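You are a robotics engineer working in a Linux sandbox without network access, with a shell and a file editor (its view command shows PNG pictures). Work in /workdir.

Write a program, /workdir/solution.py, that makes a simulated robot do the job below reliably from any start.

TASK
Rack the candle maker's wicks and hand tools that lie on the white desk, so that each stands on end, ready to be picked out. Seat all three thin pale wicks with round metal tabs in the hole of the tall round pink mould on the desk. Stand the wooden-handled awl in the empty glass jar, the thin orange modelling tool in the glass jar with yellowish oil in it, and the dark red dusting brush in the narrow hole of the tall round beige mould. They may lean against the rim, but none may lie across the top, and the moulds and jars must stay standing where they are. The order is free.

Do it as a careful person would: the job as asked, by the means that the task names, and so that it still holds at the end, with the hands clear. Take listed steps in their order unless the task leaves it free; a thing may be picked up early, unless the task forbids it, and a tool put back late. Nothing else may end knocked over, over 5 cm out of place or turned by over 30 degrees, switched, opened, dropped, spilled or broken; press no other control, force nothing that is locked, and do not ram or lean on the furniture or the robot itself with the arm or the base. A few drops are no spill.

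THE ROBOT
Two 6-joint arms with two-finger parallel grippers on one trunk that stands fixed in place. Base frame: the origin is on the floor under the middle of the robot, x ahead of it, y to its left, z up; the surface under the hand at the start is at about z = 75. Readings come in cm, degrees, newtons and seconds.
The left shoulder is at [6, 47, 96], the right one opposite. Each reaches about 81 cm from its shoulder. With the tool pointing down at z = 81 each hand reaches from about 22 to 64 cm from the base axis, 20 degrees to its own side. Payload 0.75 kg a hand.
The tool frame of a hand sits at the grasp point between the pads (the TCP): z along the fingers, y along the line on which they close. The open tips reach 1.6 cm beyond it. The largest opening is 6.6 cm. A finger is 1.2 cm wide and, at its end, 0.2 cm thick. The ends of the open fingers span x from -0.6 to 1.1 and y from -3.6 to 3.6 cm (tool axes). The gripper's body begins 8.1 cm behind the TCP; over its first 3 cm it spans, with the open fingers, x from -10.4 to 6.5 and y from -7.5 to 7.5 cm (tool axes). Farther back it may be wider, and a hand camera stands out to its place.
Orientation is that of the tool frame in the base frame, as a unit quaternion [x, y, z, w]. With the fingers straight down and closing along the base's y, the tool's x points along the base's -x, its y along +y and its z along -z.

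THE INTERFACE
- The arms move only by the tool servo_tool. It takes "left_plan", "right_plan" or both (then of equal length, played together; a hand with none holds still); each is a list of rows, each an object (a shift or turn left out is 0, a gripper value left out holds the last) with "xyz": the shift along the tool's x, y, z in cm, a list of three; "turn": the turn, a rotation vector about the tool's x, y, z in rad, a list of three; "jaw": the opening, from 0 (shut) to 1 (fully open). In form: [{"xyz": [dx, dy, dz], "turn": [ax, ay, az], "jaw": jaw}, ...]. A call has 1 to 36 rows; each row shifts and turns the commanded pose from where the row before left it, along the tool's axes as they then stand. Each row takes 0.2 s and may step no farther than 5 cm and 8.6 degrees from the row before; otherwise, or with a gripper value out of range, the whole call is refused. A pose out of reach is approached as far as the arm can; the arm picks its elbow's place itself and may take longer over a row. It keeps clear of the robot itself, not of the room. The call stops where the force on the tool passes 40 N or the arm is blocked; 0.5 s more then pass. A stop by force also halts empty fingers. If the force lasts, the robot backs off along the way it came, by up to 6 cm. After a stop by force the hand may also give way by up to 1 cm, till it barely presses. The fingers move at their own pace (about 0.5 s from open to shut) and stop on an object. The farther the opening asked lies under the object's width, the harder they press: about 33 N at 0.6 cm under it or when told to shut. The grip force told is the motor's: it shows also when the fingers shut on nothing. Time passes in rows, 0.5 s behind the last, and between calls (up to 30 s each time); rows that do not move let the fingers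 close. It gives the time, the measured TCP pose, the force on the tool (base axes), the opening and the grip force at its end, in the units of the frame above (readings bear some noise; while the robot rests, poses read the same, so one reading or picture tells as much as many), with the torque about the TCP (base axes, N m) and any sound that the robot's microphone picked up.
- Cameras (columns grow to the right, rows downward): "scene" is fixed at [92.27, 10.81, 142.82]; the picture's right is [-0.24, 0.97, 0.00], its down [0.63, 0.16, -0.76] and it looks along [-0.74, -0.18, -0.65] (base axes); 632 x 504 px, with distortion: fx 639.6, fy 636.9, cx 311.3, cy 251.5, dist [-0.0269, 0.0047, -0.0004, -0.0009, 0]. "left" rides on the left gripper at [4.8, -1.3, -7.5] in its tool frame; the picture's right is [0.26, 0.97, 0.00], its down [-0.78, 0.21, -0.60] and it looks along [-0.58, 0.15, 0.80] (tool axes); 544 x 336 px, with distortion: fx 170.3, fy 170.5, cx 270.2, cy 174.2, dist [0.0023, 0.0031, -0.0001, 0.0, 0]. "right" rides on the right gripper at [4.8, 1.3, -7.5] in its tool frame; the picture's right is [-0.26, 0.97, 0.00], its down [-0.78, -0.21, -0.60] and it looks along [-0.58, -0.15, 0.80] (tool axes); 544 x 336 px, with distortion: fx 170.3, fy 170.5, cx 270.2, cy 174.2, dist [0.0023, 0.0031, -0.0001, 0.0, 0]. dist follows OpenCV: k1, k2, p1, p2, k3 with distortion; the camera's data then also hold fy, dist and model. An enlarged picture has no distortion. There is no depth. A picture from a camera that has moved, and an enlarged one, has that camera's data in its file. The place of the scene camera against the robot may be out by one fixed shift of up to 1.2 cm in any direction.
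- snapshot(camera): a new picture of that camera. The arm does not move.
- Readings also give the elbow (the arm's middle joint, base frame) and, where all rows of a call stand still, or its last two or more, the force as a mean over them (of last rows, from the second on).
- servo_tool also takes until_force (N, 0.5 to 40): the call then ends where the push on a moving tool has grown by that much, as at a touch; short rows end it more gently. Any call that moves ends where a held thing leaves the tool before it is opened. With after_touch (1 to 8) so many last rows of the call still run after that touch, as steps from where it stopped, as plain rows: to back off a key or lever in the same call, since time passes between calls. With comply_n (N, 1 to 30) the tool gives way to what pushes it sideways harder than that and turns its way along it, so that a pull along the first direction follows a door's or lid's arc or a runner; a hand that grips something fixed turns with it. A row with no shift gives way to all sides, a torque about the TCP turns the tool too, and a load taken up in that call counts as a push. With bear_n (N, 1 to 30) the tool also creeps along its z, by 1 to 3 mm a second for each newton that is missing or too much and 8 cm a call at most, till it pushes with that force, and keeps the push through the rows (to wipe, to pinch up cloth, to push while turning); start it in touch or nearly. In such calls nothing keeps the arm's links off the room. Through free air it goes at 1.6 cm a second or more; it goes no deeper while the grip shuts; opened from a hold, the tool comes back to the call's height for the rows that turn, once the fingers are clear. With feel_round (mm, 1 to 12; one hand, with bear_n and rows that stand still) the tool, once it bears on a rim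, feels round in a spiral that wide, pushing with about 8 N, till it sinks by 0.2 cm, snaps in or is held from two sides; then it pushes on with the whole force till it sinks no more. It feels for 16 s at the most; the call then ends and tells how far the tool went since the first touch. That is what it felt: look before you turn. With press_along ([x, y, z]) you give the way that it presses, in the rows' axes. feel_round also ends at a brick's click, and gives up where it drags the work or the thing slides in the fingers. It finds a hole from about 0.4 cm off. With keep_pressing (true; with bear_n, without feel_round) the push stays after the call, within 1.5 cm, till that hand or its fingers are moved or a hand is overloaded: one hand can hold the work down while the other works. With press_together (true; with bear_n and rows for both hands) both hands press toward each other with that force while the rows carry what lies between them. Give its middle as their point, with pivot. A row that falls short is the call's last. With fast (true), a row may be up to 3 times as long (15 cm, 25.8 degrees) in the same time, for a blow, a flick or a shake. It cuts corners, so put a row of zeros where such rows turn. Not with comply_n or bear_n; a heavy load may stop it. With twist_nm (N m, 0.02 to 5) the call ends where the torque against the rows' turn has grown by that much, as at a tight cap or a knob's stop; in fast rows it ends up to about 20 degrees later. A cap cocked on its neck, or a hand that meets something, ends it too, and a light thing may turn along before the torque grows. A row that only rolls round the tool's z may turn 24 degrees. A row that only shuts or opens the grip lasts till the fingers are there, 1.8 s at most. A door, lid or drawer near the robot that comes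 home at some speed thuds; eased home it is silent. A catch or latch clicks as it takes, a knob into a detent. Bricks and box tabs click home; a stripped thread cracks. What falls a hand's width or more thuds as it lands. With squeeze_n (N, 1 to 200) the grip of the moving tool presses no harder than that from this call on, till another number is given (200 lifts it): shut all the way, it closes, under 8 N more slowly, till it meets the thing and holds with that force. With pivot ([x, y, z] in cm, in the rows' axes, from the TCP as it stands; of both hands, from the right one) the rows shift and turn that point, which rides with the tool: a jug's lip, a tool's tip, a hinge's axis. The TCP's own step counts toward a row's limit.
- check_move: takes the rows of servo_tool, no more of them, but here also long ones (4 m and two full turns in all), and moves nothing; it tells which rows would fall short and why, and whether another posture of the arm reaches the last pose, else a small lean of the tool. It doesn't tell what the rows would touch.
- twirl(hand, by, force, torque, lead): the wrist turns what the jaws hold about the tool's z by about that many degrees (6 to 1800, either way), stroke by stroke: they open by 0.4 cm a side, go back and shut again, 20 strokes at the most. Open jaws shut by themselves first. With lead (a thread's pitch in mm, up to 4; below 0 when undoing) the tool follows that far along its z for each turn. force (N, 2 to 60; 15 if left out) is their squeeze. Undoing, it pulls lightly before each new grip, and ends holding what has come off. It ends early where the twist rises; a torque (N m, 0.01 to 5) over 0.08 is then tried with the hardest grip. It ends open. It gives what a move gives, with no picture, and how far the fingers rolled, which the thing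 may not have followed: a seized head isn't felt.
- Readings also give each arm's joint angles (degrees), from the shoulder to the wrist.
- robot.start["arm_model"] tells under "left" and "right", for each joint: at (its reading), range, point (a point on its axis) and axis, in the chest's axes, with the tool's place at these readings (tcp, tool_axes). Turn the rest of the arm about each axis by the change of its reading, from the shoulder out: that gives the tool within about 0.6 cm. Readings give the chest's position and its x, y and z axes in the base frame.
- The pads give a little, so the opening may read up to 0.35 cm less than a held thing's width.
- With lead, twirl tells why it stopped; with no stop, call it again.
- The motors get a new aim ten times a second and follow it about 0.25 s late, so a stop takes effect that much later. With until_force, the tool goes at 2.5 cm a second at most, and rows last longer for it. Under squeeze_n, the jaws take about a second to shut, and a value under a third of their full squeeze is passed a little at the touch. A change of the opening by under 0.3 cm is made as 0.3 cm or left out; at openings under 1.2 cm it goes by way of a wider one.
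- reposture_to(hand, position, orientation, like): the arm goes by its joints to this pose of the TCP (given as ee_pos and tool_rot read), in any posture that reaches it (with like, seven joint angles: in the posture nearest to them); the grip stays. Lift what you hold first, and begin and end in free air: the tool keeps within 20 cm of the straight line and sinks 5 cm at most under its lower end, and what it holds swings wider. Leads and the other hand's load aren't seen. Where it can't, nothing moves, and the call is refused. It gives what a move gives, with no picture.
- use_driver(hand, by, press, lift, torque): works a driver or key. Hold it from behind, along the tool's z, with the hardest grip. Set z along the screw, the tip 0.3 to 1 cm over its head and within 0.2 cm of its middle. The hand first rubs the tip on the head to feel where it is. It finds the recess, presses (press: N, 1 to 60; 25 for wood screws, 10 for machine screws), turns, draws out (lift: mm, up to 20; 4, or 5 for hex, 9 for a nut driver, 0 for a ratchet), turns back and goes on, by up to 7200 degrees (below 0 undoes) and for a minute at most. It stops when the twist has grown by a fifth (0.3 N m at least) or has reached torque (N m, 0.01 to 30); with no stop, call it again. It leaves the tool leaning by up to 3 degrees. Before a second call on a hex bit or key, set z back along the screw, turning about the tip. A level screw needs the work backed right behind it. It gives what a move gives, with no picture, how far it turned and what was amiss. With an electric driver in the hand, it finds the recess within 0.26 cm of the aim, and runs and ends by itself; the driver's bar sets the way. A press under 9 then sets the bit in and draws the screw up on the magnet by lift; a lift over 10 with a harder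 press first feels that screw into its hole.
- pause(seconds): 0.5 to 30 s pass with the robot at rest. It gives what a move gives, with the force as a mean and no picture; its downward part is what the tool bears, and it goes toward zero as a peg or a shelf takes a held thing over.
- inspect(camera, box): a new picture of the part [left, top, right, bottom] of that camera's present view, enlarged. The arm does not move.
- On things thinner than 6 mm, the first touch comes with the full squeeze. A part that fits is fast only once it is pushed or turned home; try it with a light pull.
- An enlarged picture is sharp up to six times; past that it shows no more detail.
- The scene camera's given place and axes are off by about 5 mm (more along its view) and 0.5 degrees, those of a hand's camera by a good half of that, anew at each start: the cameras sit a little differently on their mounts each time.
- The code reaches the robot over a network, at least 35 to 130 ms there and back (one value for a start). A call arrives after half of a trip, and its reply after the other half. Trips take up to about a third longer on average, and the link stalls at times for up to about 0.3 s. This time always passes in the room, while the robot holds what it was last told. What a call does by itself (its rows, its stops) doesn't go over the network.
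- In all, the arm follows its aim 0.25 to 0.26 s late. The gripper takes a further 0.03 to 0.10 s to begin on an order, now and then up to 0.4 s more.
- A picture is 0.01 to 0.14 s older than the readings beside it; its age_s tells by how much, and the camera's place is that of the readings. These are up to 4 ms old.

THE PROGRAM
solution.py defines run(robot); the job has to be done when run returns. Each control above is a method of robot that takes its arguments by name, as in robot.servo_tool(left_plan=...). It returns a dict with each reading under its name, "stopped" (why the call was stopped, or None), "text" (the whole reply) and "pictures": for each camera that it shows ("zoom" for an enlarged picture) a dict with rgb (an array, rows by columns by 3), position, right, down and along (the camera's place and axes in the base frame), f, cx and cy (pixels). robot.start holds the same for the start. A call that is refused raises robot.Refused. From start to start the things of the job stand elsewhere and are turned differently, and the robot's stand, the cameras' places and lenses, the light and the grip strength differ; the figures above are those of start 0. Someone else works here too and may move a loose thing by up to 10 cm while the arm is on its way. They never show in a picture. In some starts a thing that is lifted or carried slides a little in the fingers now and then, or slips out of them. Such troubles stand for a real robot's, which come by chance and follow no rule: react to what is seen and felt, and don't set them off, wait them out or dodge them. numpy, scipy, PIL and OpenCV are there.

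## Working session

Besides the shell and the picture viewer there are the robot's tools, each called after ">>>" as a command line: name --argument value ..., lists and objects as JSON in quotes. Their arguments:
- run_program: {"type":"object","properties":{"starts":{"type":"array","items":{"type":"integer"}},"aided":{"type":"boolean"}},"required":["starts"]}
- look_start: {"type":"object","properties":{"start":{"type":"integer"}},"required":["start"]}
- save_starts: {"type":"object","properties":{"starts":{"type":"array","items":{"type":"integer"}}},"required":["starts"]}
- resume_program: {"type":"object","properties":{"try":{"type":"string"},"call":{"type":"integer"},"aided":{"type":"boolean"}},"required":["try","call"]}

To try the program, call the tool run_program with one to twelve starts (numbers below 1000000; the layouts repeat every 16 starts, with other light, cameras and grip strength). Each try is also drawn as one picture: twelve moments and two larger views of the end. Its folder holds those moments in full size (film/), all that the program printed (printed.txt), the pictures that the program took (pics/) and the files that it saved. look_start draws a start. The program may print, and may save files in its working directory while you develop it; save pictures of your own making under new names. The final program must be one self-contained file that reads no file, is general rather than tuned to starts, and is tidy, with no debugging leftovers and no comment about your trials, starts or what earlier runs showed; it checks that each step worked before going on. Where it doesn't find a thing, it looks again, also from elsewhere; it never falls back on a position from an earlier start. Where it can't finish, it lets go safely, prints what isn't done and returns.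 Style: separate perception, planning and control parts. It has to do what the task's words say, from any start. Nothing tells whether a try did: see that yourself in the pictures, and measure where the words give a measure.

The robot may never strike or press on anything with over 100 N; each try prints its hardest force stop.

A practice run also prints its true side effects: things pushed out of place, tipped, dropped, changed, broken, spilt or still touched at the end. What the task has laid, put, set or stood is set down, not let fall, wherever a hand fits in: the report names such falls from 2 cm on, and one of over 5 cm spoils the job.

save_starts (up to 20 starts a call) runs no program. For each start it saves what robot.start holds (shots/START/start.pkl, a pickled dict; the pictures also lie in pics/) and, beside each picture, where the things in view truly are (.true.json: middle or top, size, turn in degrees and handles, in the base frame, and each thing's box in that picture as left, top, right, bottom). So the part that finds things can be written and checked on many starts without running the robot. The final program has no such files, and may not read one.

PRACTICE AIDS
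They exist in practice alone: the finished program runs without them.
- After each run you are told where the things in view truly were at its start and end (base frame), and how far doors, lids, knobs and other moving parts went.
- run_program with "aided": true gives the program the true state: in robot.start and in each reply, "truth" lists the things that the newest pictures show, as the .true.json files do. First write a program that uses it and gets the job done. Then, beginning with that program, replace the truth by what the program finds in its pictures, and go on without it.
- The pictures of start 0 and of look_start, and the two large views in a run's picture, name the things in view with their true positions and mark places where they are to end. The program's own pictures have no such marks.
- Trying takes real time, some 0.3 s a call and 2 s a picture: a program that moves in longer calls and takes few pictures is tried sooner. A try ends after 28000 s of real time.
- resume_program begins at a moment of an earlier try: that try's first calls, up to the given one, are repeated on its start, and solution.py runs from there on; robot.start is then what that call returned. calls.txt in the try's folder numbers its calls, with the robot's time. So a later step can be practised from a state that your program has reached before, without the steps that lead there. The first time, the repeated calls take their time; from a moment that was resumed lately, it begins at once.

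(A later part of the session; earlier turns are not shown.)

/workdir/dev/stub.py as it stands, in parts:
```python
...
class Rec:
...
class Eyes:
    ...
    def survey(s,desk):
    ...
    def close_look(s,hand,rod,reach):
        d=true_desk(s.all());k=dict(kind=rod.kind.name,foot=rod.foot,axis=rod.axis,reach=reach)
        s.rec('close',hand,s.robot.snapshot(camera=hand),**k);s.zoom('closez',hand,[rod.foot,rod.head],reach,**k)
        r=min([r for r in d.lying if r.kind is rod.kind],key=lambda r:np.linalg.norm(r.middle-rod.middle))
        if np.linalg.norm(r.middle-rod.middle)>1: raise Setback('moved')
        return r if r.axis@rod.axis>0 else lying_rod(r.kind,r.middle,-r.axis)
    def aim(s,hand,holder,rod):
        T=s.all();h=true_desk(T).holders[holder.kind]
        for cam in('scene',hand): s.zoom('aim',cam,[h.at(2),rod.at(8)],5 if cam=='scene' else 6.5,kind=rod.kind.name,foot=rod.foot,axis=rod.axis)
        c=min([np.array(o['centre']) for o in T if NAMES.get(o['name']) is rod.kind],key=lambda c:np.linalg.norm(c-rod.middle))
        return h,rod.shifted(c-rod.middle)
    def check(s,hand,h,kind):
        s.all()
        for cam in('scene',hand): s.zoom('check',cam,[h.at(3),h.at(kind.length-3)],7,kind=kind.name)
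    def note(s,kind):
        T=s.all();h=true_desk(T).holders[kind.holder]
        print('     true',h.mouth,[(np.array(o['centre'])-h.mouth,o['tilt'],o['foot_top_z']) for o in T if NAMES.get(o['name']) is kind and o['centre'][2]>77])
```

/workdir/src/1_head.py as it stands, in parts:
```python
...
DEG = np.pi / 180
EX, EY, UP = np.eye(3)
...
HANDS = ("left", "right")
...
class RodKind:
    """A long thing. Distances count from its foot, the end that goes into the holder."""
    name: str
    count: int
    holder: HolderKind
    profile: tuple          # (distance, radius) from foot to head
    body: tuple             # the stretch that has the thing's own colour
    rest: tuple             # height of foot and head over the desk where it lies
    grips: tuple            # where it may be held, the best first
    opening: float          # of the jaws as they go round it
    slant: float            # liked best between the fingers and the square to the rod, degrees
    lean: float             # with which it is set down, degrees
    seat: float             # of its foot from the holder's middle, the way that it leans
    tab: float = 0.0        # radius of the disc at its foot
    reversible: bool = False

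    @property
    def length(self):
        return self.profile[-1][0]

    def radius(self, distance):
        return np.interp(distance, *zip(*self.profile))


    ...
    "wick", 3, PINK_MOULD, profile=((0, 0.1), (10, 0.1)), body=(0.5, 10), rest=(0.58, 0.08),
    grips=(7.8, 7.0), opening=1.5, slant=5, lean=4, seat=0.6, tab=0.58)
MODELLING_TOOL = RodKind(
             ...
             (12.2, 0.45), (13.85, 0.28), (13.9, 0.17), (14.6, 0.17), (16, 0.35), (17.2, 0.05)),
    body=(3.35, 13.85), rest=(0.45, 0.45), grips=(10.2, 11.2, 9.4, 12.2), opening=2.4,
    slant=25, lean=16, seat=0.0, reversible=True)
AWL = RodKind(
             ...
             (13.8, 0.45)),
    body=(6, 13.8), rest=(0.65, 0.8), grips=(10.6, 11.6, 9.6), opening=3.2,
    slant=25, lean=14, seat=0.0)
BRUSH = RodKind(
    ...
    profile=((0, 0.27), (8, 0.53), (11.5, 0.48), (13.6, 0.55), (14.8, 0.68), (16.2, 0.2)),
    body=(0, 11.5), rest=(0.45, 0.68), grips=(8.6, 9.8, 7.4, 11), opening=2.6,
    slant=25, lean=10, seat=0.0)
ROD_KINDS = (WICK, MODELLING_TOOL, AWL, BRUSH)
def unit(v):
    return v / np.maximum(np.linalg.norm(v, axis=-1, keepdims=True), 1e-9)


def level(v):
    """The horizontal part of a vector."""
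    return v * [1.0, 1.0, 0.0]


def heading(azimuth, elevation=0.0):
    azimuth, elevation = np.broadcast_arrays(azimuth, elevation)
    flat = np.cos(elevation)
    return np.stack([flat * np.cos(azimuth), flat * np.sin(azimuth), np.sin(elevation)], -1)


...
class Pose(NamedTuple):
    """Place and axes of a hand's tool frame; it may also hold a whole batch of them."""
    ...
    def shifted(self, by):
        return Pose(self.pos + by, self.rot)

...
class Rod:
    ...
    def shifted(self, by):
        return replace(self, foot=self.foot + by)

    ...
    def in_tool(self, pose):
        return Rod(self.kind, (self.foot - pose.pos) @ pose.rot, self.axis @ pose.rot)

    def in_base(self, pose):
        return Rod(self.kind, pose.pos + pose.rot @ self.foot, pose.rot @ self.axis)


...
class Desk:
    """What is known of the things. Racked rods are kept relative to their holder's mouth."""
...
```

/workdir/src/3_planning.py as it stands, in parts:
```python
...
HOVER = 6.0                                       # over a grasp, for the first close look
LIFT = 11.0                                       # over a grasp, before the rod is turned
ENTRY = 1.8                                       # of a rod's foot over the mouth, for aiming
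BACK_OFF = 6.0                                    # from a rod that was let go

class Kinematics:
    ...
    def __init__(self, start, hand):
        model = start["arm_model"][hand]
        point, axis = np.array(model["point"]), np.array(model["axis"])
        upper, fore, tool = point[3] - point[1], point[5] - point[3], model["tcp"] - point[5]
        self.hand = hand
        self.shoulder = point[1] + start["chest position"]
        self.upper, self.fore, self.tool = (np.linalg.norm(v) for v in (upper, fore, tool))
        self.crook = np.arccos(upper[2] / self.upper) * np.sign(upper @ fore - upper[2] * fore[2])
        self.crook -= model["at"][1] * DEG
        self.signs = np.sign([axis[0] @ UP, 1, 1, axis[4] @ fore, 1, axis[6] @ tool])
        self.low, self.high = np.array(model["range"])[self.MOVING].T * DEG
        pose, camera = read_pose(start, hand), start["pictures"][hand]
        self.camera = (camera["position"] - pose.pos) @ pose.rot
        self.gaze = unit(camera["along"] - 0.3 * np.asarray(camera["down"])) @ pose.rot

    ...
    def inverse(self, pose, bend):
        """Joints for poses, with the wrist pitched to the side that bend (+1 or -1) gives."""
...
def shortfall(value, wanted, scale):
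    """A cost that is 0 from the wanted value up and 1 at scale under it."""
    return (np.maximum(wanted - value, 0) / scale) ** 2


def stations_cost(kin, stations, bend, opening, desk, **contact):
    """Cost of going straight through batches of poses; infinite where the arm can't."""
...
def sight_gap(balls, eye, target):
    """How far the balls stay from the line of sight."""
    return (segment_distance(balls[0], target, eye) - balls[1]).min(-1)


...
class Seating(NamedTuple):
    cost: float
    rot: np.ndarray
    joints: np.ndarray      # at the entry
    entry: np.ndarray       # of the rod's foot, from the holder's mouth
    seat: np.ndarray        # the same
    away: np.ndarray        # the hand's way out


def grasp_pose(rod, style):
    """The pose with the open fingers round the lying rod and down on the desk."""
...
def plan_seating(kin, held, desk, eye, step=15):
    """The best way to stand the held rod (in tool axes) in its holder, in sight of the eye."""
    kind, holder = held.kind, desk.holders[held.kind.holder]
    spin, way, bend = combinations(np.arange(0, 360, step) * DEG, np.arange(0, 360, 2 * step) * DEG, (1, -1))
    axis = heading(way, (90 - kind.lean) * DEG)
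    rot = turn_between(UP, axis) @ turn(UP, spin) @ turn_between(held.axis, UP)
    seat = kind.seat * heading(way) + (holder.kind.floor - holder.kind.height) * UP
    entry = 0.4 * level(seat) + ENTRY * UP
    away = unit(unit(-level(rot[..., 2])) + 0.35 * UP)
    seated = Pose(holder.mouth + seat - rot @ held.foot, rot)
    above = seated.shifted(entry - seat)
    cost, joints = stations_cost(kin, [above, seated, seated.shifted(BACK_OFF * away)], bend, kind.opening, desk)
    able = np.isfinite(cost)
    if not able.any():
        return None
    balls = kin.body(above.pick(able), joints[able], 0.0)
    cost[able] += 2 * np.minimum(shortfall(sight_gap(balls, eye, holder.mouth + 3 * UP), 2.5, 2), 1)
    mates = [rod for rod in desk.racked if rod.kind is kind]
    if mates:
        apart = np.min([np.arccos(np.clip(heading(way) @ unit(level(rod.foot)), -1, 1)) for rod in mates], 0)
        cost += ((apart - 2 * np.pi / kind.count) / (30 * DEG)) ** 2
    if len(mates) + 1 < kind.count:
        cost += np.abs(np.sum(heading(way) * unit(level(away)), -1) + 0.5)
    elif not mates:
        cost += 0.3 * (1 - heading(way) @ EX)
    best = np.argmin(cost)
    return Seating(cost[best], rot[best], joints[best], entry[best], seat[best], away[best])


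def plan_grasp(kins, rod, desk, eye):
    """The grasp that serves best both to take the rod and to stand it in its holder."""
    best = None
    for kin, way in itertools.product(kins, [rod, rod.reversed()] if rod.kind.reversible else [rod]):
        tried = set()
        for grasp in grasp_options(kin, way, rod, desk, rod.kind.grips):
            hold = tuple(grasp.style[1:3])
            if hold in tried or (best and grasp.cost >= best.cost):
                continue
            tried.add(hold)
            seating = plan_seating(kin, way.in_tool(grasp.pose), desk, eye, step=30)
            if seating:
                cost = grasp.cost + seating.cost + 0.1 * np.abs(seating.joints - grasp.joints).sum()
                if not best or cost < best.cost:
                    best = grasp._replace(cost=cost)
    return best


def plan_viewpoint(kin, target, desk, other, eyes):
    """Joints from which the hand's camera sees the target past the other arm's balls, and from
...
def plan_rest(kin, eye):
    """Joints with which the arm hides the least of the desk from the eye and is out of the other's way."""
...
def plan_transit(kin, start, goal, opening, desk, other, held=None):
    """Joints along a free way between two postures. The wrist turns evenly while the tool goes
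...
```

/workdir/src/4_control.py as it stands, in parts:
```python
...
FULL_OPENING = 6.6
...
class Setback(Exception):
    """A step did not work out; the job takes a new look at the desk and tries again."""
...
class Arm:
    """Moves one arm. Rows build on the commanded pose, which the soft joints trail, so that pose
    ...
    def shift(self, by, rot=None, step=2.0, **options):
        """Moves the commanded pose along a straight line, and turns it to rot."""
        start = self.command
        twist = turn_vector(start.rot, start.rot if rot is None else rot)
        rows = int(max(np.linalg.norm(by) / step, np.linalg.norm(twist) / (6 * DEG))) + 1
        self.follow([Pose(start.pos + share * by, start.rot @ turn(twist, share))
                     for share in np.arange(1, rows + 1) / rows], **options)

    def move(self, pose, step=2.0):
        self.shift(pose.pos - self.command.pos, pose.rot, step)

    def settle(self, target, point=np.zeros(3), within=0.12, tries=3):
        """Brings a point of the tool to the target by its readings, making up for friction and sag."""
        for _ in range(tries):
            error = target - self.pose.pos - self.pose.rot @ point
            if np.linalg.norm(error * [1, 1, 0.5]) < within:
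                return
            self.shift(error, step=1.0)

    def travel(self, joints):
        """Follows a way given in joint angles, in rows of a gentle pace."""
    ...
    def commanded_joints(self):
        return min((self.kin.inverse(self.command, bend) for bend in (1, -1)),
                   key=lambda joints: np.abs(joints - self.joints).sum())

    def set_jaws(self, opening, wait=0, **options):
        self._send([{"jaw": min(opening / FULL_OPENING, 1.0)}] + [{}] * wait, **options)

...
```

```bash
cd /workdir; cat src/4_control.py src/5_job.py dev/stub.py dev/data.py dev/plantest.py; ls runs shots dev tmp
```

```text
# ======================================================================================
# Control
# ======================================================================================

FULL_OPENING = 6.6
MAX_ROWS = 36


class Setback(Exception):
    """A step did not work out; the job takes a new look at the desk and tries again."""


def read_pose(reply, hand):
    return Pose(np.array(reply[f"{hand}_ee_pos"], float), Rotation.from_quat(reply[f"{hand}_tool_rot"]).as_matrix())


def turn_vector(a, b):
    """The rotation vector from the axes a to b, in the axes a."""
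    return Rotation.from_matrix(np.swapaxes(a, -1, -2) @ b).as_rotvec()


class Arm:
    """Moves one arm. Rows build on the commanded pose, which the soft joints trail, so that pose
    is kept beside the measured one."""

    def __init__(self, robot, hand):
        self.robot, self.hand = robot, hand
        self.kin = Kinematics(robot.start, hand)
        self.reply = robot.start
        self.command = self.pose

    @property
    def pose(self):
        return read_pose(self.reply, self.hand)

    @property
    def joints(self):
        return self.kin.from_reading(self.reply[f"{self.hand}_joint angles"])

    @property
    def gap(self):
        return self.reply[f"{self.hand}_finger_gap"]

    def body(self):
        return self.kin.body(self.pose, self.joints, self.gap)

    def _send(self, rows, **options):
        self.reply = self.robot.servo_tool(**{f"{self.hand}_plan": rows}, **options)
        if self.reply["stopped"]:
            self.command = self.pose
            raise Setback(self.reply["stopped"])

    def follow(self, poses, **options):
        """Commands the poses one after the other, a row each."""
        for first in range(0, len(poses), MAX_ROWS):
            part = poses[first:first + MAX_ROWS]
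            self._send([{"xyz": ((b.pos - a.pos) @ a.rot).tolist(), "turn": turn_vector(a.rot, b.rot).tolist()}
                        for a, b in zip([self.command] + part, part)], **options)
            self.command, pose = part[-1], self.pose
            if (np.linalg.norm(pose.pos - self.command.pos) > 3.0
                    or np.linalg.norm(turn_vector(pose.rot, self.command.rot)) > 8 * DEG):
                self.command = pose
                raise Setback(f"the {self.hand} arm fell short of its aim")

    def shift(self, by, rot=None, step=2.0, **options):
        """Moves the commanded pose along a straight line, and turns it to rot."""
        start = self.command
        twist = turn_vector(start.rot, start.rot if rot is None else rot)
        rows = int(max(np.linalg.norm(by) / step, np.linalg.norm(twist) / (6 * DEG))) + 1
        self.follow([Pose(start.pos + share * by, start.rot @ turn(twist, share))
                     for share in np.arange(1, rows + 1) / rows], **options)

    def move(self, pose, step=2.0):
        self.shift(pose.pos - self.command.pos, pose.rot, step)

    def settle(self, target, point=np.zeros(3), within=0.12, tries=3):
        """Brings a point of the tool to the target by its readings, making up for friction and sag."""
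        for _ in range(tries):
            error = target - self.pose.pos - self.pose.rot @ point
            if np.linalg.norm(error * [1, 1, 0.5]) < within:
                return
            self.shift(error, step=1.0)

    def travel(self, joints):
        """Follows a way given in joint angles, in rows of a gentle pace."""
        poses = self.kin.forward(joints)
        effort = np.max([np.linalg.norm(np.diff(poses.pos, axis=0), axis=1) / 3.5,
                         np.linalg.norm(turn_vector(poses.rot[:-1], poses.rot[1:]), axis=1) / (7.5 * DEG),
                         np.abs(np.diff(joints, axis=0)).max(1) / (9 * DEG)], 0)
        spent = np.r_[0, np.cumsum(effort + 1e-6)]
        marks = np.linspace(0, spent[-1], int(spent[-1]) + 2)[1:]
        poses = self.kin.forward(np.array([np.interp(marks, spent, column) for column in joints.T]).T)
        self.follow([poses.pick(i) for i in range(len(marks))])
        if np.abs(self.joints - joints[-1]).max() > 45 * DEG:
            self.reposture(joints[-1])

    def reposture(self, joints):
        pose = self.kin.forward(joints)
        self.reply = self.robot.reposture_to(
            hand=self.hand, position=pose.pos.tolist(), like=self.kin.to_reading(joints),
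            orientation=Rotation.from_matrix(pose.rot).as_quat().tolist())
        self.command = self.pose if self.reply["stopped"] else pose

    def commanded_joints(self):
        return min((self.kin.inverse(self.command, bend) for bend in (1, -1)),
                   key=lambda joints: np.abs(joints - self.joints).sum())

    def set_jaws(self, opening, wait=0, **options):
        self._send([{"jaw": min(opening / FULL_OPENING, 1.0)}] + [{}] * wait, **options)

    def touch_down(self, target):
        """Feels down in small steps at the target until the hand stops following, and leaves it
        bearing lightly on what it met."""
        step = 0.35
        self.shift(target + 0.7 * UP - self.pose.pos, step=0.6)
        following = False
        for _ in range(12):
            before = self.pose.pos
            self.shift(0.5 * level(target - before) - step * UP)
            sunk = before[2] - self.pose.pos[2]
            if sunk < 0.3 * step and (following or self.pose.pos[2] - self.command.pos[2] > 1.5):
                return
            following = following or sunk > 0.5 * step
            if self.pose.pos[2] < target[2] - 1.6:
                break
        raise Setback("the fingers did not meet the desk")


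# ======================================================================================
# The job
# ======================================================================================

class Job:
    def __init__(self, robot):
        self.robot = robot
        self.arms = {hand: Arm(robot, hand) for hand in HANDS}
        self.eyes = Eyes(robot)
        self.desk = Desk()
        self.rests = {hand: plan_rest(arm.kin, self.eyes.scene_place) for hand, arm in self.arms.items()}

    def other(self, arm):
        return next(each for each in self.arms.values() if each is not arm)

    def go_to(self, arm, joints, held=None):
        start = arm.commanded_joints()
        if np.abs(start - joints).max() > 0.5 * DEG:
            arm.travel(plan_transit(arm.kin, start, joints, arm.gap, self.desk, self.other(arm).body(), held))

    def rest(self, arm):
        self.go_to(arm, self.rests[arm.hand])

    def pick(self, grasp):
        arm, kind, rod = self.arms[grasp.hand], grasp.rod.kind, grasp.rod
        self.go_to(arm, arm.kin.inverse(grasp.pose.shifted(HOVER * UP), 1))
        arm.set_jaws(FULL_OPENING)
        rod = self.eyes.close_look(arm.hand, rod, 3.5)
        arm.set_jaws(kind.opening)
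        pose = grasp_pose(rod, grasp.style)
        arm.move(pose.shifted(2.2 * UP))
        arm.settle(pose.pos + 2.2 * UP, within=0.25, tries=1)
        rod = self.eyes.close_look(arm.hand, rod, 1.2)
        pose = grasp_pose(rod, grasp.style)
        arm.touch_down(pose.pos)
        self.log('touch', arm.pose.pos - pose.pos, arm.pose.pos - arm.command.pos, arm.reply[arm.hand + '_ft_force'])
        sunk = arm.pose.pos[2] - pose.pos[2]
        arm.shift((0.15 if kind.tab else arm.pose.pos[2] - arm.command.pos[2]) * UP)
        held = rod.shifted(sunk * UP).in_tool(arm.pose)
        arm.set_jaws(0.0, wait=1)
        self.log('shut', arm.gap, arm.pose.pos - pose.pos, arm.reply[arm.hand + '_ft_force'], arm.reply[arm.hand + '_grip_force'])
        arm.shift(LIFT * UP + max(30 - pose.pos[0], 0) * EX)
        self.log('lifted', arm.gap)
        if arm.gap < 0.04:
            raise Setback("empty")
        return Rod(kind, held.foot * [1, 0, 1], unit(held.axis * [1, 0, 1]))

    def seat(self, arm, held):
        kind, helper = held.kind, self.other(arm)
        holder = self.desk.holders[kind.holder]
        plan = plan_seating(arm.kin, held, self.desk, self.eyes.scene_place)
        self.log('seating', plan.cost, plan.joints / DEG, plan.rot[:, 2], plan.rot @ held.axis)
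        above = Pose(holder.mouth + plan.entry - plan.rot @ held.foot, plan.rot)
        self.go_to(arm, arm.kin.inverse(above.shifted((6 if self.desk.racked_count(kind) else 3) * UP), np.sign(plan.joints[4])), held)
        view = plan_viewpoint(helper.kin, holder.mouth + 3 * UP, self.desk, arm.kin.body(above, plan.joints, 1), [self.eyes.scene_place])
        helper.set_jaws(FULL_OPENING)
        self.go_to(helper, view)
        for i in range(2):
            holder, rod = self.eyes.aim(helper.hand, holder, held.in_base(arm.pose))
            self.log('aim', rod.foot - held.in_base(arm.pose).foot, rod.foot - holder.mouth - plan.entry)
            held = rod.in_tool(arm.pose)
            arm.settle(holder.mouth + plan.entry, held.foot)
        arm.settle(holder.mouth + level(plan.entry) - 0.5 * UP, held.foot, tries=1)
        arm.settle(holder.mouth + plan.seat + 0.3 * UP, held.foot, tries=2)
        self.log('down', held.in_base(arm.pose).foot - holder.mouth - plan.seat, arm.reply[arm.hand + '_ft_force'])
        self.eyes.note(kind)
        arm.set_jaws(kind.opening, wait=2)
        self.eyes.note(kind)
        self.desk.racked.append(held.in_base(arm.pose).shifted(-holder.mouth))
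        arm.shift(BACK_OFF * plan.away, step=1.0)
        self.rest(arm)
        self.eyes.check(helper.hand, holder, kind)
        self.eyes.note(kind)
        self.rest(helper)

    def log(self, *a):
        print('  ', *a)

    def run(self):
        for arm in self.arms.values():
            self.rest(arm)
        for _ in range(9):
            self.eyes.survey(self.desk)
            if not self.desk.lying:
                break
            rod = min(self.desk.lying, key=lambda rod: ROD_KINDS.index(rod.kind))
            grasp = plan_grasp([arm.kin for arm in self.arms.values()], rod, self.desk, self.eyes.scene_place)
            print(rod.kind.name, rod.middle, grasp.cost, grasp.hand, grasp.style, grasp.joints / DEG)
            arm = self.arms[grasp.hand]
            try:
                held = self.pick(grasp)
                self.desk.lying.remove(rod)
                self.seat(arm, held)
            except Setback as e:
                print('SETBACK', e)
                arm.set_jaws(rod.kind.opening)
                arm.shift(5 * UP)
                self.rest(arm)
                self.rest(self.other(arm))


def run(robot):
    Job(robot).run()
import pickle
np.set_printoptions(precision=2,suppress=True,linewidth=200)
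NAMES={'tabbed wick':WICK,'wooden awl':AWL,'orange modelling tool':MODELLING_TOOL,'dusting brush':BRUSH}
def true_desk(T):
    d=Desk();jars=sorted([o for o in T if o['name']=='empty candle jar'],key=lambda o:o['centre'][1])
    for o in T:
        c=np.array(o['centre'])
        k={'tall pink tulip mould':PINK_MOULD,'tall rosebud mould':BEIGE_MOULD}.get(o['name'])
        if o['name']=='empty candle jar': k=OIL_JAR if EMPTY_JAR in d.holders else EMPTY_JAR
        if k: d.holders[k]=Holder(k,np.r_[c[:2],75+k.height])
        k=NAMES.get(o['name'])
        if k and 74<c[2]<77:
            u=heading(o['yaw']*DEG)
            if k is AWL: u=-u
            if k is WICK:
                u=heading((o['yaw']+90)*DEG);u=u*np.sign(u[0])*(1 if c[2]>75.35 else -1)
            d.lying.append(lying_rod(k,c,u))
    return d
class Rec:
    def __init__(s,robot): s.r=robot;s.start=robot.start;s.Refused=robot.Refused;s.truth=robot.start.get('truth');s.n=0;s.log=[];s.state=robot.start
    def __getattr__(s,name):
        def call(**k):
            r=getattr(s.r,name)(**k)
            if r.get('truth'): s.truth=r['truth']
            if 'time_s' in r: s.state=r
            if r.get('pictures'): s.n+=1
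            return r
        return call
class Eyes:
    def __init__(s,robot):
        s.robot=robot;s.scene_place=robot.start['pictures']['scene']['position']
    def rec(s,tag,cam,r,**k):
        p=list(r['pictures'].values())[0]
        s.robot.log.append(dict(tag=tag,cam=cam,n=s.robot.n,pic={a:b for a,b in p.items() if a!='rgb'},truth=s.full,state={a:b for a,b in s.robot.state.items() if a not in('pictures','truth','text')},**k))
        pickle.dump(s.robot.log,open('log.pkl','wb'))
    def all(s):
        s.full=s.robot.snapshot(camera='scene')['truth'];return s.full
    def px(s,c,P):
        q=P-c['position'];w=np.maximum(q@c['along'],1);return np.c_[c['f']*(q@c['right'])/w+c['cx'],c['f']*(q@c['down'])/w+c['cy']]
    def zoom(s,tag,cam,P,m,**k):
        c=s.robot.start['pictures']['scene'] if cam=='scene' else s.robot.snapshot(camera=cam)['pictures'][cam]
        P=(np.array(P)[:,None]+m*np.vstack([np.eye(3),-np.eye(3)])).reshape(-1,3);u=s.px(c,P);H,W=c['rgb'].shape[:2]
        b=np.clip(np.r_[u.min(0),u.max(0)],0,[W,H,W,H]).astype(int).tolist()
        s.rec(tag,cam,s.robot.inspect(camera=cam,box=b),**k)
    def survey(s,desk):
        d=true_desk(s.all());desk.holders=d.holders;desk.lying=d.lying
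        if len(d.lying) in(6,3,0):
            c=s.robot.start['pictures']['scene']
            u=s.px(c,combinations(np.arange(19,64,2),np.arange(-52,48,2),(75,)).T);u=u[(u>0).all(1)&(u<[632,504]).all(1)]
            for x in range(4):
                for y in range(4):
                    b=[x*140,y*112,x*140+212,y*112+168]
                    if ((u>np.add(b[:2],[30*(x>0),25*(y>0)]))&(u<np.subtract(b[2:],[30*(x<3),25*(y<3)]))).all(1).any(): s.rec('tile%d'%len(d.lying),'scene',s.robot.inspect(camera='scene',box=b))
    def close_look(s,hand,rod,reach):
        d=true_desk(s.all());k=dict(kind=rod.kind.name,foot=rod.foot,axis=rod.axis,reach=reach)
        s.rec('close',hand,s.robot.snapshot(camera=hand),**k);s.zoom('closez',hand,[rod.foot,rod.head],reach,**k)
        r=min([r for r in d.lying if r.kind is rod.kind],key=lambda r:np.linalg.norm(r.middle-rod.middle))
        if np.linalg.norm(r.middle-rod.middle)>1: raise Setback('moved')
        return r if r.axis@rod.axis>0 else lying_rod(r.kind,r.middle,-r.axis)
    def aim(s,hand,holder,rod):
        T=s.all();h=true_desk(T).holders[holder.kind]
        for cam in('scene',hand): s.zoom('aim',cam,[h.at(2),rod.at(8)],5 if cam=='scene' else 6.5,kind=rod.kind.name,foot=rod.foot,axis=rod.axis)
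        c=min([np.array(o['centre']) for o in T if NAMES.get(o['name']) is rod.kind],key=lambda c:np.linalg.norm(c-rod.middle))
        return h,rod.shifted(c-rod.middle)
    def check(s,hand,h,kind):
        s.all()
        for cam in('scene',hand): s.zoom('check',cam,[h.at(3),h.at(kind.length-3)],7,kind=kind.name)
    def note(s,kind):
        T=s.all();h=true_desk(T).holders[kind.holder]
        print('     true',h.mouth,[(np.array(o['centre'])-h.mouth,o['tilt'],o['foot_top_z']) for o in T if NAMES.get(o['name']) is kind and o['centre'][2]>77])
import pickle,glob,cv2,os
def load(d):
    L=pickle.load(open(glob.glob(d+'/**/log.pkl',recursive=True)[0],'rb'))
    F=sorted([f for f in glob.glob(d+'/pics/*.png') if not os.path.basename(f).startswith('000')],key=lambda f:int(os.path.basename(f).split('_')[0]))
    for e in L:
        if 'n' in e: e['file']=F[e['n']-1]
    return L
def pic(e): return dict(e['pic'],rgb=cv2.imread(e['file'])[...,::-1].copy())
import sys,json,time;sys.path.insert(0,'.')
from solution import *
for i in map(int,sys.argv[1:]):
    s=pickle.load(open(f'shots/{i}/start.pkl','rb'));T=json.load(open(f'shots/{i}/pics/000_scene.true.json'))['things']
    d=true_desk(T);K={h:Kinematics(s,h) for h in HANDS};eye=s['pictures']['scene']['position']
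    t=time.time();rest={h:plan_rest(K[h],eye) for h in HANDS};print('==',i,[K[h].forward(rest[h]).pos for h in HANDS],[round(np.linalg.norm(K[h].forward(K[h].from_reading(s[h+'_joint angles'])).pos-s[h+'_ee_pos']),2) for h in HANDS],round(time.time()-t,1))
    for rod in sorted(d.lying,key=lambda r:ROD_KINDS.index(r.kind)):
        t=time.time();g=plan_grasp(K.values(),rod,d,eye)
        if not g: print(rod.kind.name,'NONE');continue
        d.lying.remove(rod);held=g.rod.in_tool(g.pose);k=K[g.hand];o=K['left' if g.hand=='right' else 'right']
        p=plan_seating(k,held,d,eye);h=d.holders[rod.kind.holder]
        v=plan_viewpoint(o,h.mouth+3*UP,d,k.body(k.forward(p.joints),p.joints,1),[eye]);vp=o.forward(v);cam=vp.pos+vp.rot@o.camera
        print(rod.kind.name[:5],g.hand,round(g.cost,1),g.style,'seat',round(p.cost,1),(p.joints/DEG).round(),'view',(v/DEG).round(),round(np.degrees(np.arccos(unit(cam-h.mouth)@unit(eye-h.mouth)))),round(time.time()-t,1))
        d.racked.append(Rod(rod.kind,p.seat,p.rot@held.axis))
dev:
data.py
exp.py
kin.py
mont.py
plantest.py
probe.py
probe2.py
stub.py
tri.py
truthfit.py

runs:
002_start0
003_start0
004_start0
005_start0
006_start0
007_start0
007_start2

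shots:
0
1
10
11
12
13
14
15
2
3
4
5
6
7
8
9

tmp:
a.png
b.png
m0.png
m1.png
m2.png
m3.png
```

View /workdir/start0/pics/000_scene.png

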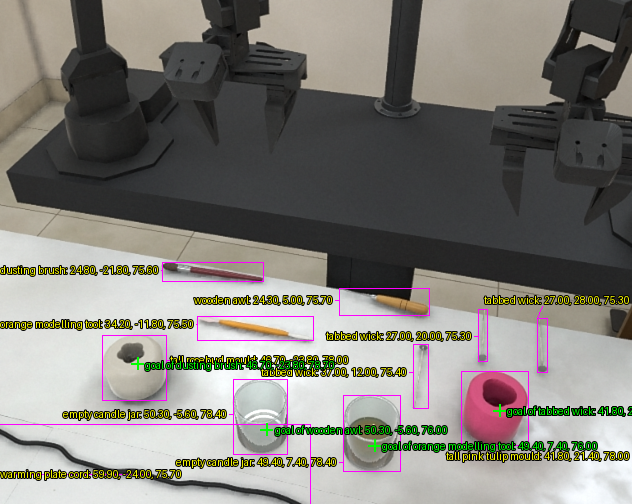

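```bash
cd /workdir; head -50 runs/007_start0/printed.txt | cut -c1-260; sed -n 60,110p runs/007_start0/calls.txt | cut -c1-200
```

```text
wick [27.01 20.   75.33] 0.8242027667006281 left [7.8 1.  0.  0. ] [-56.37  20.98 126.5    0.    32.52 123.63]
   touch [-0.04  0.1   0.09] [ 0.46 -0.24  1.03] [-3.2, 5.4, 24.9]
   shut 0.07 [-0.07 -0.02  0.1 ] [-0.2, -2.2, 19.0] 32.9
   lifted 0.07
   seating 0.08350565175849077 [ -7.18  35.41 115.64 -96.5   86.74 147.79] [ 0. -1.  0.] [ 0.06 -0.03  1.  ]
   aim [-0.76 -0.37 -0.53] [-0.65 -0.51  3.01]
   aim [ 0.07 -0.    0.16] [ 0.02 -0.05  0.11]
   down [ 0.09 -0.09  0.1 ] [0.5, 1.1, 0.8]
     true [41.8 21.4 81. ] [(array([ 0.8, -0.6,  1.1]), 4, [77.1, 87.1])]
     true [41.8 21.4 81. ] [(array([ 0.6, -0.4,  1. ]), 0, [77.0, 87.0])]
     true [41.8 21.4 81. ] [(array([ 0.6, -0.4,  1. ]), 0, [77.0, 87.0])]
wick [36.99 12.   75.33] 2.1817133313280324 left [7.8 1.  5.  5. ] [-45.75  46.71  74.89  -0.12  65.47 -45.91]
   touch [-0.07  0.07  0.14] [ 0.07 -0.17  0.9 ] [-7.0, 5.5, 10.3]
   shut 0.09 [-0.06  0.01  0.07] [-7.9, 6.4, 8.4] 33.3
   lifted 0.09
   seating 0.8042590165659386 [ -62.69   41.74   95.15   73.87   98.37 -141.64] [ 0.71  0.7  -0.08] [-0.    0.07  1.  ]
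   aim [ 0.03 -0.69  0.11] [ 0.02 -1.09  6.52]
   aim [0.64 0.47 0.15] [ 0.07  0.85 -1.19]
SETBACK the left arm fell short of its aim
Traceback (most recent call last):
  File "solution.py", line 816, in run
    self.seat(arm, held)
    ~~~~~~~~~^^^^^^^^^^^
  File "solution.py", line 787, in seat
    arm.settle(holder.mouth + plan.seat + 0.3 * UP, held.foot, tries=2)
    ~~~~~~~~~~^^^^^^^^^^^^^^^^^^^^^^^^^^^^^^^^^^^^^^^^^^^^^^^^^^^^^^^^^
  File "solution.py", line 677, in settle
    self.shift(error, step=1.0)
    ~~~~~~~~~~^^^^^^^^^^^^^^^^^
  File "solution.py", line 665, in shift
    self.follow([Pose(start.pos + share * by, start.rot @ turn(twist, share))
    ~~~~~~~~~~~^^^^^^^^^^^^^^^^^^^^^^^^^^^^^^^^^^^^^^^^^^^^^^^^^^^^^^^^^^^^^^
  File "solution.py", line 658, in follow
    raise Setback(f"the {self.hand} arm fell short of its aim")
<run_path>.Setback: the left arm fell short of its aim

During handling of the above exception, another exception occurred:

Traceback (most recent call last):
  File "solution.py", line 828, in run
    def run(robot): Job(Rec(robot)).run()
                    ~~~~~~~~~~~~~~~~~~~^^
  File "solution.py", line 820, in run
    arm.shift(5 * UP)
60 53.6 s servo_tool
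61 53.7 s snapshot
62 56.6 s servo_tool
63 57.9 s servo_tool
64 58.0 s snapshot
65 58.1 s snapshot
66 58.3 s snapshot
67 58.6 s inspect
68 59.9 s servo_tool
69 61.0 s servo_tool
70 61.8 s servo_tool
71 61.9 s snapshot
72 62.1 s snapshot
73 62.3 s snapshot
74 62.5 s inspect
75 63.7 s servo_tool
76 64.7 s servo_tool
77 65.6 s servo_tool
78 66.4 s servo_tool
79 67.7 s servo_tool
80 69.6 s servo_tool
81 73.3 s servo_tool
82 74.3 s servo_tool
83 77.8 s servo_tool
84 78.0 s snapshot
85 78.1 s inspect
86 78.3 s snapshot
87 78.5 s inspect
88 80.5 s servo_tool
89 81.6 s servo_tool
90 82.6 s servo_tool
91 82.8 s snapshot
92 82.9 s inspect
93 83.1 s snapshot
94 83.3 s inspect
95 84.4 s servo_tool
96 85.3 s servo_tool
97 86.2 s servo_tool
98 87.4 s servo_tool
99 89.0 s servo_tool
100 90.1 s servo_tool
101 91.1 s servo_tool
102 92.4 s servo_tool
```

```bash
cd /workdir; cat > solution.py <<'E'
import numpy as np
from scipy.spatial.transform import Rotation as R
np.set_printoptions(precision=2,suppress=True)
def run(robot):
    r=robot.servo_tool(left_plan=[{}])
    def show(r): print(r['left_ee_pos'],R.from_quat(r['left_tool_rot']).as_matrix()[:,2],r['left_joint angles'],r['left_ft_force'],r['stopped'])
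    show(r);print(r['right_ee_pos'],r['right_joint angles'])
    for i in range(6):
        M=R.from_quat(r['left_tool_rot']).as_matrix()
        d=(np.array([0,0,-1.])@M).tolist()
        print(robot.check_move(left_plan=[{'xyz':d}]*2)['text'])
        r=robot.servo_tool(left_plan=[{'xyz':d}]*2);show(r)
    print(r['text'])
E
```

```text
(no output)
```

>>> resume_program --try "007_start0" --call 83

```text
start 0: the program ran to its end; ended at 86 s after 13 calls; force stops 0; side effects: wick is still touched; picture: runs/008_start0/film.png
truly, at the start (base frame, cm): tabbed wick middle [27.0, 20.0, 75.3], turned -90.0 degrees; tall pink tulip mould middle [41.8, 21.4, 78.0], turned -148.0 degrees; tabbed wick middle [37.0, 12.0, 75.4], turned -90.0 degrees; tabbed wick middle [27.0, 28.0, 75.3], turned -90.0 degrees; wooden awl middle [24.3, 5.0, 75.7], turned -96.0 degrees; empty candle jar middle [50.3, -5.6, 78.4], turned -169.0 degrees; orange modelling tool middle [34.2, -11.8, 75.5], turned -89.0 degrees; empty candle jar middle [49.4, 7.4, 78.4], turned -178.0 degrees; dusting brush middle [24.8, -21.8, 75.6], turned -86.0 degrees; tall rosebud mould middle [46.7, -23.8, 78.0], turned 87.0 degrees; warming plate middle [68.8, 26.3, 80.4], turned -88.0 degrees; warming plate cord middle [59.9, -24.0, 75.7]
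truly, at the end (base frame, cm): tabbed wick middle [42.4, 21.1, 82.0], turned 14.0 degrees; tall pink tulip mould middle [41.8, 21.4, 78.0], turned -148.0 degrees; tabbed wick middle [41.5, 21.5, 82.5], turned -119.0 degrees; tabbed wick middle [27.0, 28.0, 75.3], turned -90.0 degrees; wooden awl middle [24.3, 5.0, 75.7], turned -96.0 degrees; empty candle jar middle [50.3, -5.6, 78.4], turned -169.0 degrees; orange modelling tool middle [34.2, -11.8, 75.5], turned -89.0 degrees; empty candle jar middle [49.4, 7.4, 78.4], turned -178.0 degrees; dusting brush middle [24.8, -21.8, 75.6], turned -86.0 degrees; tall rosebud mould middle [46.7, -23.8, 78.0], turned 87.0 degrees; warming plate middle [68.8, 26.3, 80.4], turned -88.0 degrees; blue hand fan middle [72.5, 4.7, 76.8], turned -74.0 degrees; warming plate cord middle [59.9, -24.0, 75.7]; fan rotor middle [77.3, 6.1, 76.8], turned to 0.0 degrees (shut 0.0, open 360.0); grey petal veiner middle [70.4, 48.5, 76.4], turned -83.0 degrees; pink silicone mould sheet middle [75.0, 47.5, 75.4], turned -89.0 degrees
truly, parts that move: fan rotor turns from 0 (shut) to 360 (open) degrees: 0 at the start, 0 to 0 on the way, 0 at the end
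[40.66, 20.92, 97.15] [ 0.7   0.7  -0.09] [62.8, 33.8, 0.0, 94.7, -74.8, 100.6, 134.2] [0.8, 0.3, 3.0] None
[47.9, 0.6, 95.44] [31.8, 48.8, 0.0, 63.8, 85.3, 67.5, 68.3]
every row is in reach
[40.64, 21.0, 95.45] [ 0.71  0.7  -0.08] [62.9, 36.0, 0.0, 95.2, -74.7, 100.2, 136.9] [1.0, -2.3, 5.6] None
every row is in reach
[40.75, 20.91, 94.12] [ 0.71  0.7  -0.07] [62.9, 37.9, 0.0, 95.2, -75.0, 99.9, 139.3] [-1.8, 2.5, 8.8] None
every row is in reach
[40.75, 20.92, 92.52] [ 0.71  0.7  -0.06] [62.9, 40.2, 0.0, 95.1, -75.1, 99.5, 141.7] [-4.9, 8.5, 12.2] None
every row is in reach
[40.78, 20.89, 91.01] [ 0.72  0.69 -0.06] [62.9, 42.3, 0.0, 94.9, -75.1, 99.1, 144.6] [-3.6, 6.5, 17.1] None
every row is in reach
[40.45, 21.34, 87.42] [ 0.71  0.7  -0.08] [62.9, 46.4, 0.0, 94.8, -73.3, 97.5, 146.0] [-6.1, 10.2, 6.5] None
every row is in reach
[40.36, 21.45, 85.47] [ 0.71  0.7  -0.08] [62.9, 49.2, 0.0, 94.2, -73.0, 96.9, 148.1] [-5.9, 10.2, 6.9] None
time_s: 86.0
left_ee_pos: [40.36, 21.45, 85.47]
left_tool_rot: [-0.298, 0.671, 0.243, 0.635]
left_ft_force: [-5.9, 10.2, 6.9]
left_torque: [0.25, -0.2, 0.04]
left_finger_gap: 0.09
left_grip_force: 32.8
left_joint angles: [62.9, 49.2, 0.0, 94.2, -73.0, 96.9, 148.1]
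left_elbow: [18.1, 23.31, 111.11]
right_ee_pos: [47.92, 0.67, 95.45]
right_tool_rot: [0.477, 0.618, 0.402, -0.479]
right_ft_force: [-8.9, -6.5, 3.2]
right_torque: [-0.01, -0.03, 0.28]
right_finger_gap: 6.6
right_grip_force: 0.0
right_joint angles: [31.8, 48.9, 0.0, 63.5, 85.3, 67.4, 68.3]
right_elbow: [28.49, -33.0, 111.21]
left joints allow a turn about the tool's z of: [320.0, -20.0]
chest position: [0.0, -0.0, 96.0]
chest axes: [[1.0, 0.0, 0.0], [0.0, 1.0, 0.0], [0.0, 0.0, 1.0]]
```

```bash
cd /workdir; python - <<'E'
import re
p='src/4_control.py';s=open(p).read()
s=s[:s.index('    def touch_down')]+'''    def feel_down(self, target, beyond, point=np.zeros(3), step=0.3):
        """Lowers a point of the tool in steps over the target, at most so far beyond it. Tells
        whether it met something on the way; the hand then rests on that without pressing."""
        def place():
            return self.pose.pos + self.pose.rot @ point

        following, stalls = False, 0
        while place()[2] > target[2] - beyond + step / 2:
            before, force = place(), self.push
            self.shift(0.5 * level(target - before) - step * UP)
            share = (before[2] - place()[2]) / step
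            self.trace.append('%.2f/%.2f/%.0f' % (place()[2] - target[2], self.pose.pos[2] - self.command.pos[2], self.push))
            stalls = stalls + 1 if share < 0.6 else 0
            if stalls and (self.push > 20 or stalls * step > 2.0
                           or following and (share < 0.3 or stalls > 1 or self.push - force > 6)):
                self.shift(self.pose.pos - self.command.pos)
                return True
            following = following or share > 0.7
        return False


'''
s=s.replace('''    def body(self):''','''    @property
    def push(self):
        return self.reply[f"{self.hand}_ft_force"][2]

    def body(self):''').replace("        self.command = self.pose\n\n    @property\n    def pose","        self.command = self.pose\n        self.trace = []\n\n    @property\n    def pose")
open(p,'w').write(s)

p='src/1_head.py';s=open(p).read()
s=s.replace("slant=5, lean=4, seat=0.6","slant=5, lean=0, seat=0.65").replace("slant=25, lean=16, seat=0.0","slant=25, lean=22, seat=-1.1").replace("slant=25, lean=14, seat=0.0","slant=25, lean=22, seat=-1.1")
open(p,'w').write(s)

p='src/3_planning.py';s=open(p).read()
s=s.replace('''ENTRY = 1.8                                       # of a rod's foot over the mouth, for aiming
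''','''GATE, ENTRY = 2.8, 1.0                            # of a rod's foot over the mouth, for a rough and a fine aim
''')
s=s.replace('''    joints: np.ndarray      # at the entry
    entry: np.ndarray       # of the rod's foot, from the holder's mouth
    seat: np.ndarray        # the same
''','''    joints: np.ndarray      # at the gate
    gate: np.ndarray        # three places of the rod's foot, from the holder's mouth
    entry: np.ndarray
    seat: np.ndarray
''')
a=s.index("    entry = 0.4 * level(seat)");b=s.index("def plan_grasp")
s=s[:a]+'''    mates = [rod for rod in desk.racked if rod.kind is kind]
    back = unit(-level(rot[..., 2]))
    entry = max(kind.seat, 0) * heading(way) + ENTRY * UP
    gate = level(entry) + GATE * UP + (2.0 if mates else 0.0) * unit(heading(way) + 0.5 * back)
    away = unit(back + 0.35 * UP)
    seated = Pose(holder.mouth + seat - rot @ held.foot, rot)
    above = seated.shifted(entry - seat)
    stations = [seated.shifted(gate - seat), above, seated, seated.shifted(BACK_OFF * away)]
    cost, joints = stations_cost(kin, stations, bend, kind.release, desk)
    able = np.isfinite(cost)
    if not able.any():
        return None
    balls = kin.body(above.pick(able), joints[able], 0.0)
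    cost[able] += 2 * np.minimum(shortfall(sight_gap(balls, eye, holder.mouth + 3 * UP), 2.5, 2), 1)
    if mates:
        apart = np.min([np.arccos(np.clip(heading(way) @ unit(level(rod.foot)), -1, 1)) for rod in mates], 0)
        cost += ((apart - 2 * np.pi / kind.count) / (20 * DEG)) ** 2
    if len(mates) + 1 < kind.count:
        cost += np.abs(np.sum(heading(way) * back, -1) + 0.5)
    elif not mates:
        cost += 0.3 * (1 - heading(way) @ EX)
    best = np.argmin(cost)
    return Seating(cost[best], rot[best], joints[best], gate[best], entry[best], seat[best], away[best])


'''+s[b:]
open(p,'w').write(s)
p='src/1_head.py';s=open(p).read()
s=s.replace('''    slant: float  ''','''    release: float          # the same as they let go
    slant: float  ''').replace("opening=1.5,","opening=1.5, release=0.8,").replace("opening=2.4,","opening=2.4, release=2.4,").replace("opening=3.2,","opening=3.2, release=3.2,").replace("opening=2.6,","opening=2.6, release=2.6,")
open(p,'w').write(s)

p='dev/stub.py';s=open(p).read()
s=s.replace("u=u*np.sign(u[0])*(1 if c[2]>75.35 else -1)","""u=u*np.sign(u[0])*(1 if c[2]>75.35 else -1)
            if len(W0)<3: W0.append((c,u))
            else: u=u*np.sign(u@min(W0,key=lambda w:np.linalg.norm(w[0]-c))[1])""").replace("def true_desk","W0=[]\ndef true_desk")
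s=s.replace("print('     true',h.mouth,[(np.array(o['centre'])-h.mouth,o['tilt'],o['foot_top_z'])","print('     true',*['%s t%s f%s'%(np.array(o['centre'])-h.mouth,o['tilt'],o['foot_top_z'])")
open(p,'w').write(s)
E
cat > src/5_job.py <<'E'
# ======================================================================================
# The job
# ======================================================================================

class Job:
    def __init__(self, robot):
        self.robot = robot
        self.arms = {hand: Arm(robot, hand) for hand in HANDS}
        self.eyes = Eyes(robot)
        self.desk = Desk()
        self.rests = {hand: plan_rest(arm.kin, self.eyes.scene_place) for hand, arm in self.arms.items()}

    def other(self, arm):
        return next(each for each in self.arms.values() if each is not arm)

    def go_to(self, arm, joints, held=None):
        start = arm.commanded_joints()
        if np.abs(start - joints).max() > 0.5 * DEG:
            arm.travel(plan_transit(arm.kin, start, joints, arm.gap, self.desk, self.other(arm).body(), held))

    def rest(self, arm):
        self.go_to(arm, self.rests[arm.hand])

    def pick(self, grasp):
        arm, kind, rod = self.arms[grasp.hand], grasp.rod.kind, grasp.rod
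        self.go_to(arm, arm.kin.inverse(grasp.pose.shifted(HOVER * UP), 1))
        arm.set_jaws(FULL_OPENING)
        rod = self.eyes.close_look(arm.hand, rod, 3.5)
        arm.set_jaws(kind.opening)
        pose = grasp_pose(rod, grasp.style)
        arm.move(pose.shifted(2.2 * UP))
        arm.settle(pose.pos + 2.0 * UP, within=0.25, tries=1)
        rod = self.eyes.close_look(arm.hand, rod, 1.2)
        pose = grasp_pose(rod, grasp.style)
        arm.shift(pose.pos + 0.9 * UP - arm.pose.pos, step=0.6)
        arm.trace.clear()
        if not arm.feel_down(pose.pos, 1.6):
            raise Setback("the fingers did not meet the desk")
        self.log('touch', *arm.trace, arm.pose.pos - pose.pos, arm.reply[arm.hand + '_ft_force'])
        held = rod.shifted((arm.pose.pos[2] - pose.pos[2]) * UP).in_tool(arm.pose)
        arm.set_jaws(0.0, wait=1)
        g, f = arm.gap, arm.push
        arm.shift(LIFT * UP + max(30 - pose.pos[0], 0) * EX)
        self.log('shut', g, f, 'lifted', arm.gap)
        if arm.gap < 0.04:
            raise Setback("empty")
        return Rod(kind, held.foot * [1, 0, 1], unit(held.axis * [1, 0, 1]))

    def seat(self, arm, held):
        kind, helper = held.kind, self.other(arm)
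        holder = self.desk.holders[kind.holder]
        plan = plan_seating(arm.kin, held, self.desk, self.eyes.scene_place)
        self.log('seating %.1f' % plan.cost, (plan.joints / DEG).round(), plan.rot[:, 2], plan.seat)
        self.go_to(arm, plan.joints, held)
        view = plan_viewpoint(helper.kin, holder.mouth + 1.5 * UP, self.desk, arm.body(), [self.eyes.scene_place])
        helper.set_jaws(FULL_OPENING)
        self.go_to(helper, view)
        for i in range(2):
            found, rod = self.eyes.aim(helper.hand, holder, held.in_base(arm.pose))
            if np.linalg.norm(found.mouth - holder.mouth) > 2.5:
                self.desk.holders[kind.holder] = found
                arm.shift(5 * UP)
                self.rest(helper)
                return self.seat(arm, held)
            holder = found
            self.log('aim', (rod.foot - held.in_base(arm.pose).foot) @ arm.pose.rot, rod.foot - holder.mouth - plan.entry)
            held = rod.in_tool(arm.pose)
            arm.settle(holder.mouth + plan.entry, held.foot)
        arm.trace.clear()
        met = arm.feel_down(holder.mouth + plan.seat, 0.0 if kind.tab else 1.5, held.foot, step=0.5)
        self.log('down', met, *arm.trace, held.in_base(arm.pose).foot - holder.mouth - plan.seat)
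        self.eyes.note(kind)
        arm.set_jaws(kind.release, wait=2)
        self.desk.racked.append(held.in_base(arm.pose).shifted(-holder.mouth))
        arm.shift(BACK_OFF * plan.away, step=1.0)
        self.rest(arm)
        self.eyes.check(helper.hand, holder, kind)
        self.eyes.note(kind)
        self.rest(helper)

    def log(self, *a):
        print('  ', *a)

    def run(self):
        for arm in self.arms.values():
            self.rest(arm)
        for _ in range(9):
            self.eyes.survey(self.desk)
            if not self.desk.lying:
                break
            rod = min(self.desk.lying, key=lambda rod: ROD_KINDS.index(rod.kind))
            grasp = plan_grasp([arm.kin for arm in self.arms.values()], rod, self.desk, self.eyes.scene_place)
            print(rod.kind.name, rod.middle, '%.1f' % grasp.cost, grasp.hand, grasp.style, (grasp.joints / DEG).round())
            arm = self.arms[grasp.hand]
            try:
                held = self.pick(grasp)
                self.desk.lying.remove(rod)
                self.seat(arm, held)
            except Setback as e:
                print('SETBACK', e)
                arm.set_jaws(rod.kind.opening)
                arm.shift(5 * UP)
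                self.rest(arm)
                self.rest(self.other(arm))


def run(robot):
    Job(robot).run()
E
cat > dev/aided.sh <<'E'
cd /workdir; cat src/1_head.py dev/stub.py src/3_planning.py src/4_control.py src/5_job.py > solution.py
cat >> solution.py <<'F'
def run(robot):
    import contextlib
    with open('out.txt','w') as f, contextlib.redirect_stdout(f): Job(Rec(robot)).run()
F
E
sed -i 's/- 0.3 \* np.asarray(camera\["down"\])/- 0.25 * np.asarray(camera["down"])/' src/3_planning.py
sh dev/aided.sh; python dev/plantest.py 0 3
```

```text
== 0 [array([ 24.,  32., 102.]), array([ 24., -32., 102.])] [np.float64(0.03), np.float64(0.05)] 0.2
wick left 1.0 [7.8 1.  0.  0. ] seat 0.2 [ -7.  35. 116. -98.  89. 151.] view [ 60.  34.  68.  11.  42. -11.] 71 0.4
wick left 5.2 [ 7.8  1.  10.   0. ] seat 1.9 [-66.  22. 133. -71. -73.  24.] view [ 60.  30.  84.  19.  24. -21.] 77 0.5
wick left 4.9 [7.8 1.  0.  0. ] seat 1.9 [ -3.  35. 118. -94.  91. 152.] view [ 60.  34.  68.  11.  42. -11.] 71 0.4
model left 0.6 [10.2 -1.  32.   0. ] seat 0.1 [-53.  45.  51.  38.  70. 123.] view [ 47.  -5. 110.  13.  40. -14.] 81 0.9
awl left 1.8 [10.6  1.  25.  10. ] seat 0.2 [-57.  43.  60.  54.  46. -97.] view [ 22.  16.  96.  39.  55. -73.] 79 0.6
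brush right 1.9 [  8.6   1.   25.  -10. ] seat 0.0 [ 50.  33.  85. -57.  82. 110.] view [-72.  15.  96.  28.  29. -43.] 75 0.6
== 3 [array([ 24.,  32., 102.]), array([ 24., -32., 102.])] [np.float64(0.03), np.float64(0.04)] 0.2
wick left 0.8 [7.8 1.  0.  0. ] seat 0.1 [ -53.   42.  101.   97.   88. -142.] view [ 31.  32.  90. 103.  52.  56.] 93 0.4
wick left 4.8 [7.8 1.  5.  0. ] seat 1.9 [-51.  27. 129. -54. -73.  19.] view [ 56.  42.  63.  14.  33. -15.] 97 0.5
wick left 5.8 [7.8 1.  0.  0. ] seat 2.5 [ -53.   45.   94.   86.   97. -138.] view [25. 55. 45. 83. 71. 80.] 91 0.4
model left 1.3 [10.2 -1.  32.   0. ] seat 0.4 [-46.  34.  82.  76.  29.  63.] view [ 34.  29.  76.  28.  48. -43.] 97 0.8
awl left 1.0 [10.6 -1.  10.   0. ] seat 0.0 [ -55.   40.   69. -118.  -36.  -86.] view [ 42.  -4. 116.  15.  33. -18.] 98 0.5
brush right 0.5 [ 8.6  1.  25.   0. ] seat 0.0 [  19.   39.   81.   70.   79. -108.] view [-75.  41.  57.  32.  63. -70.] 68 0.5
```

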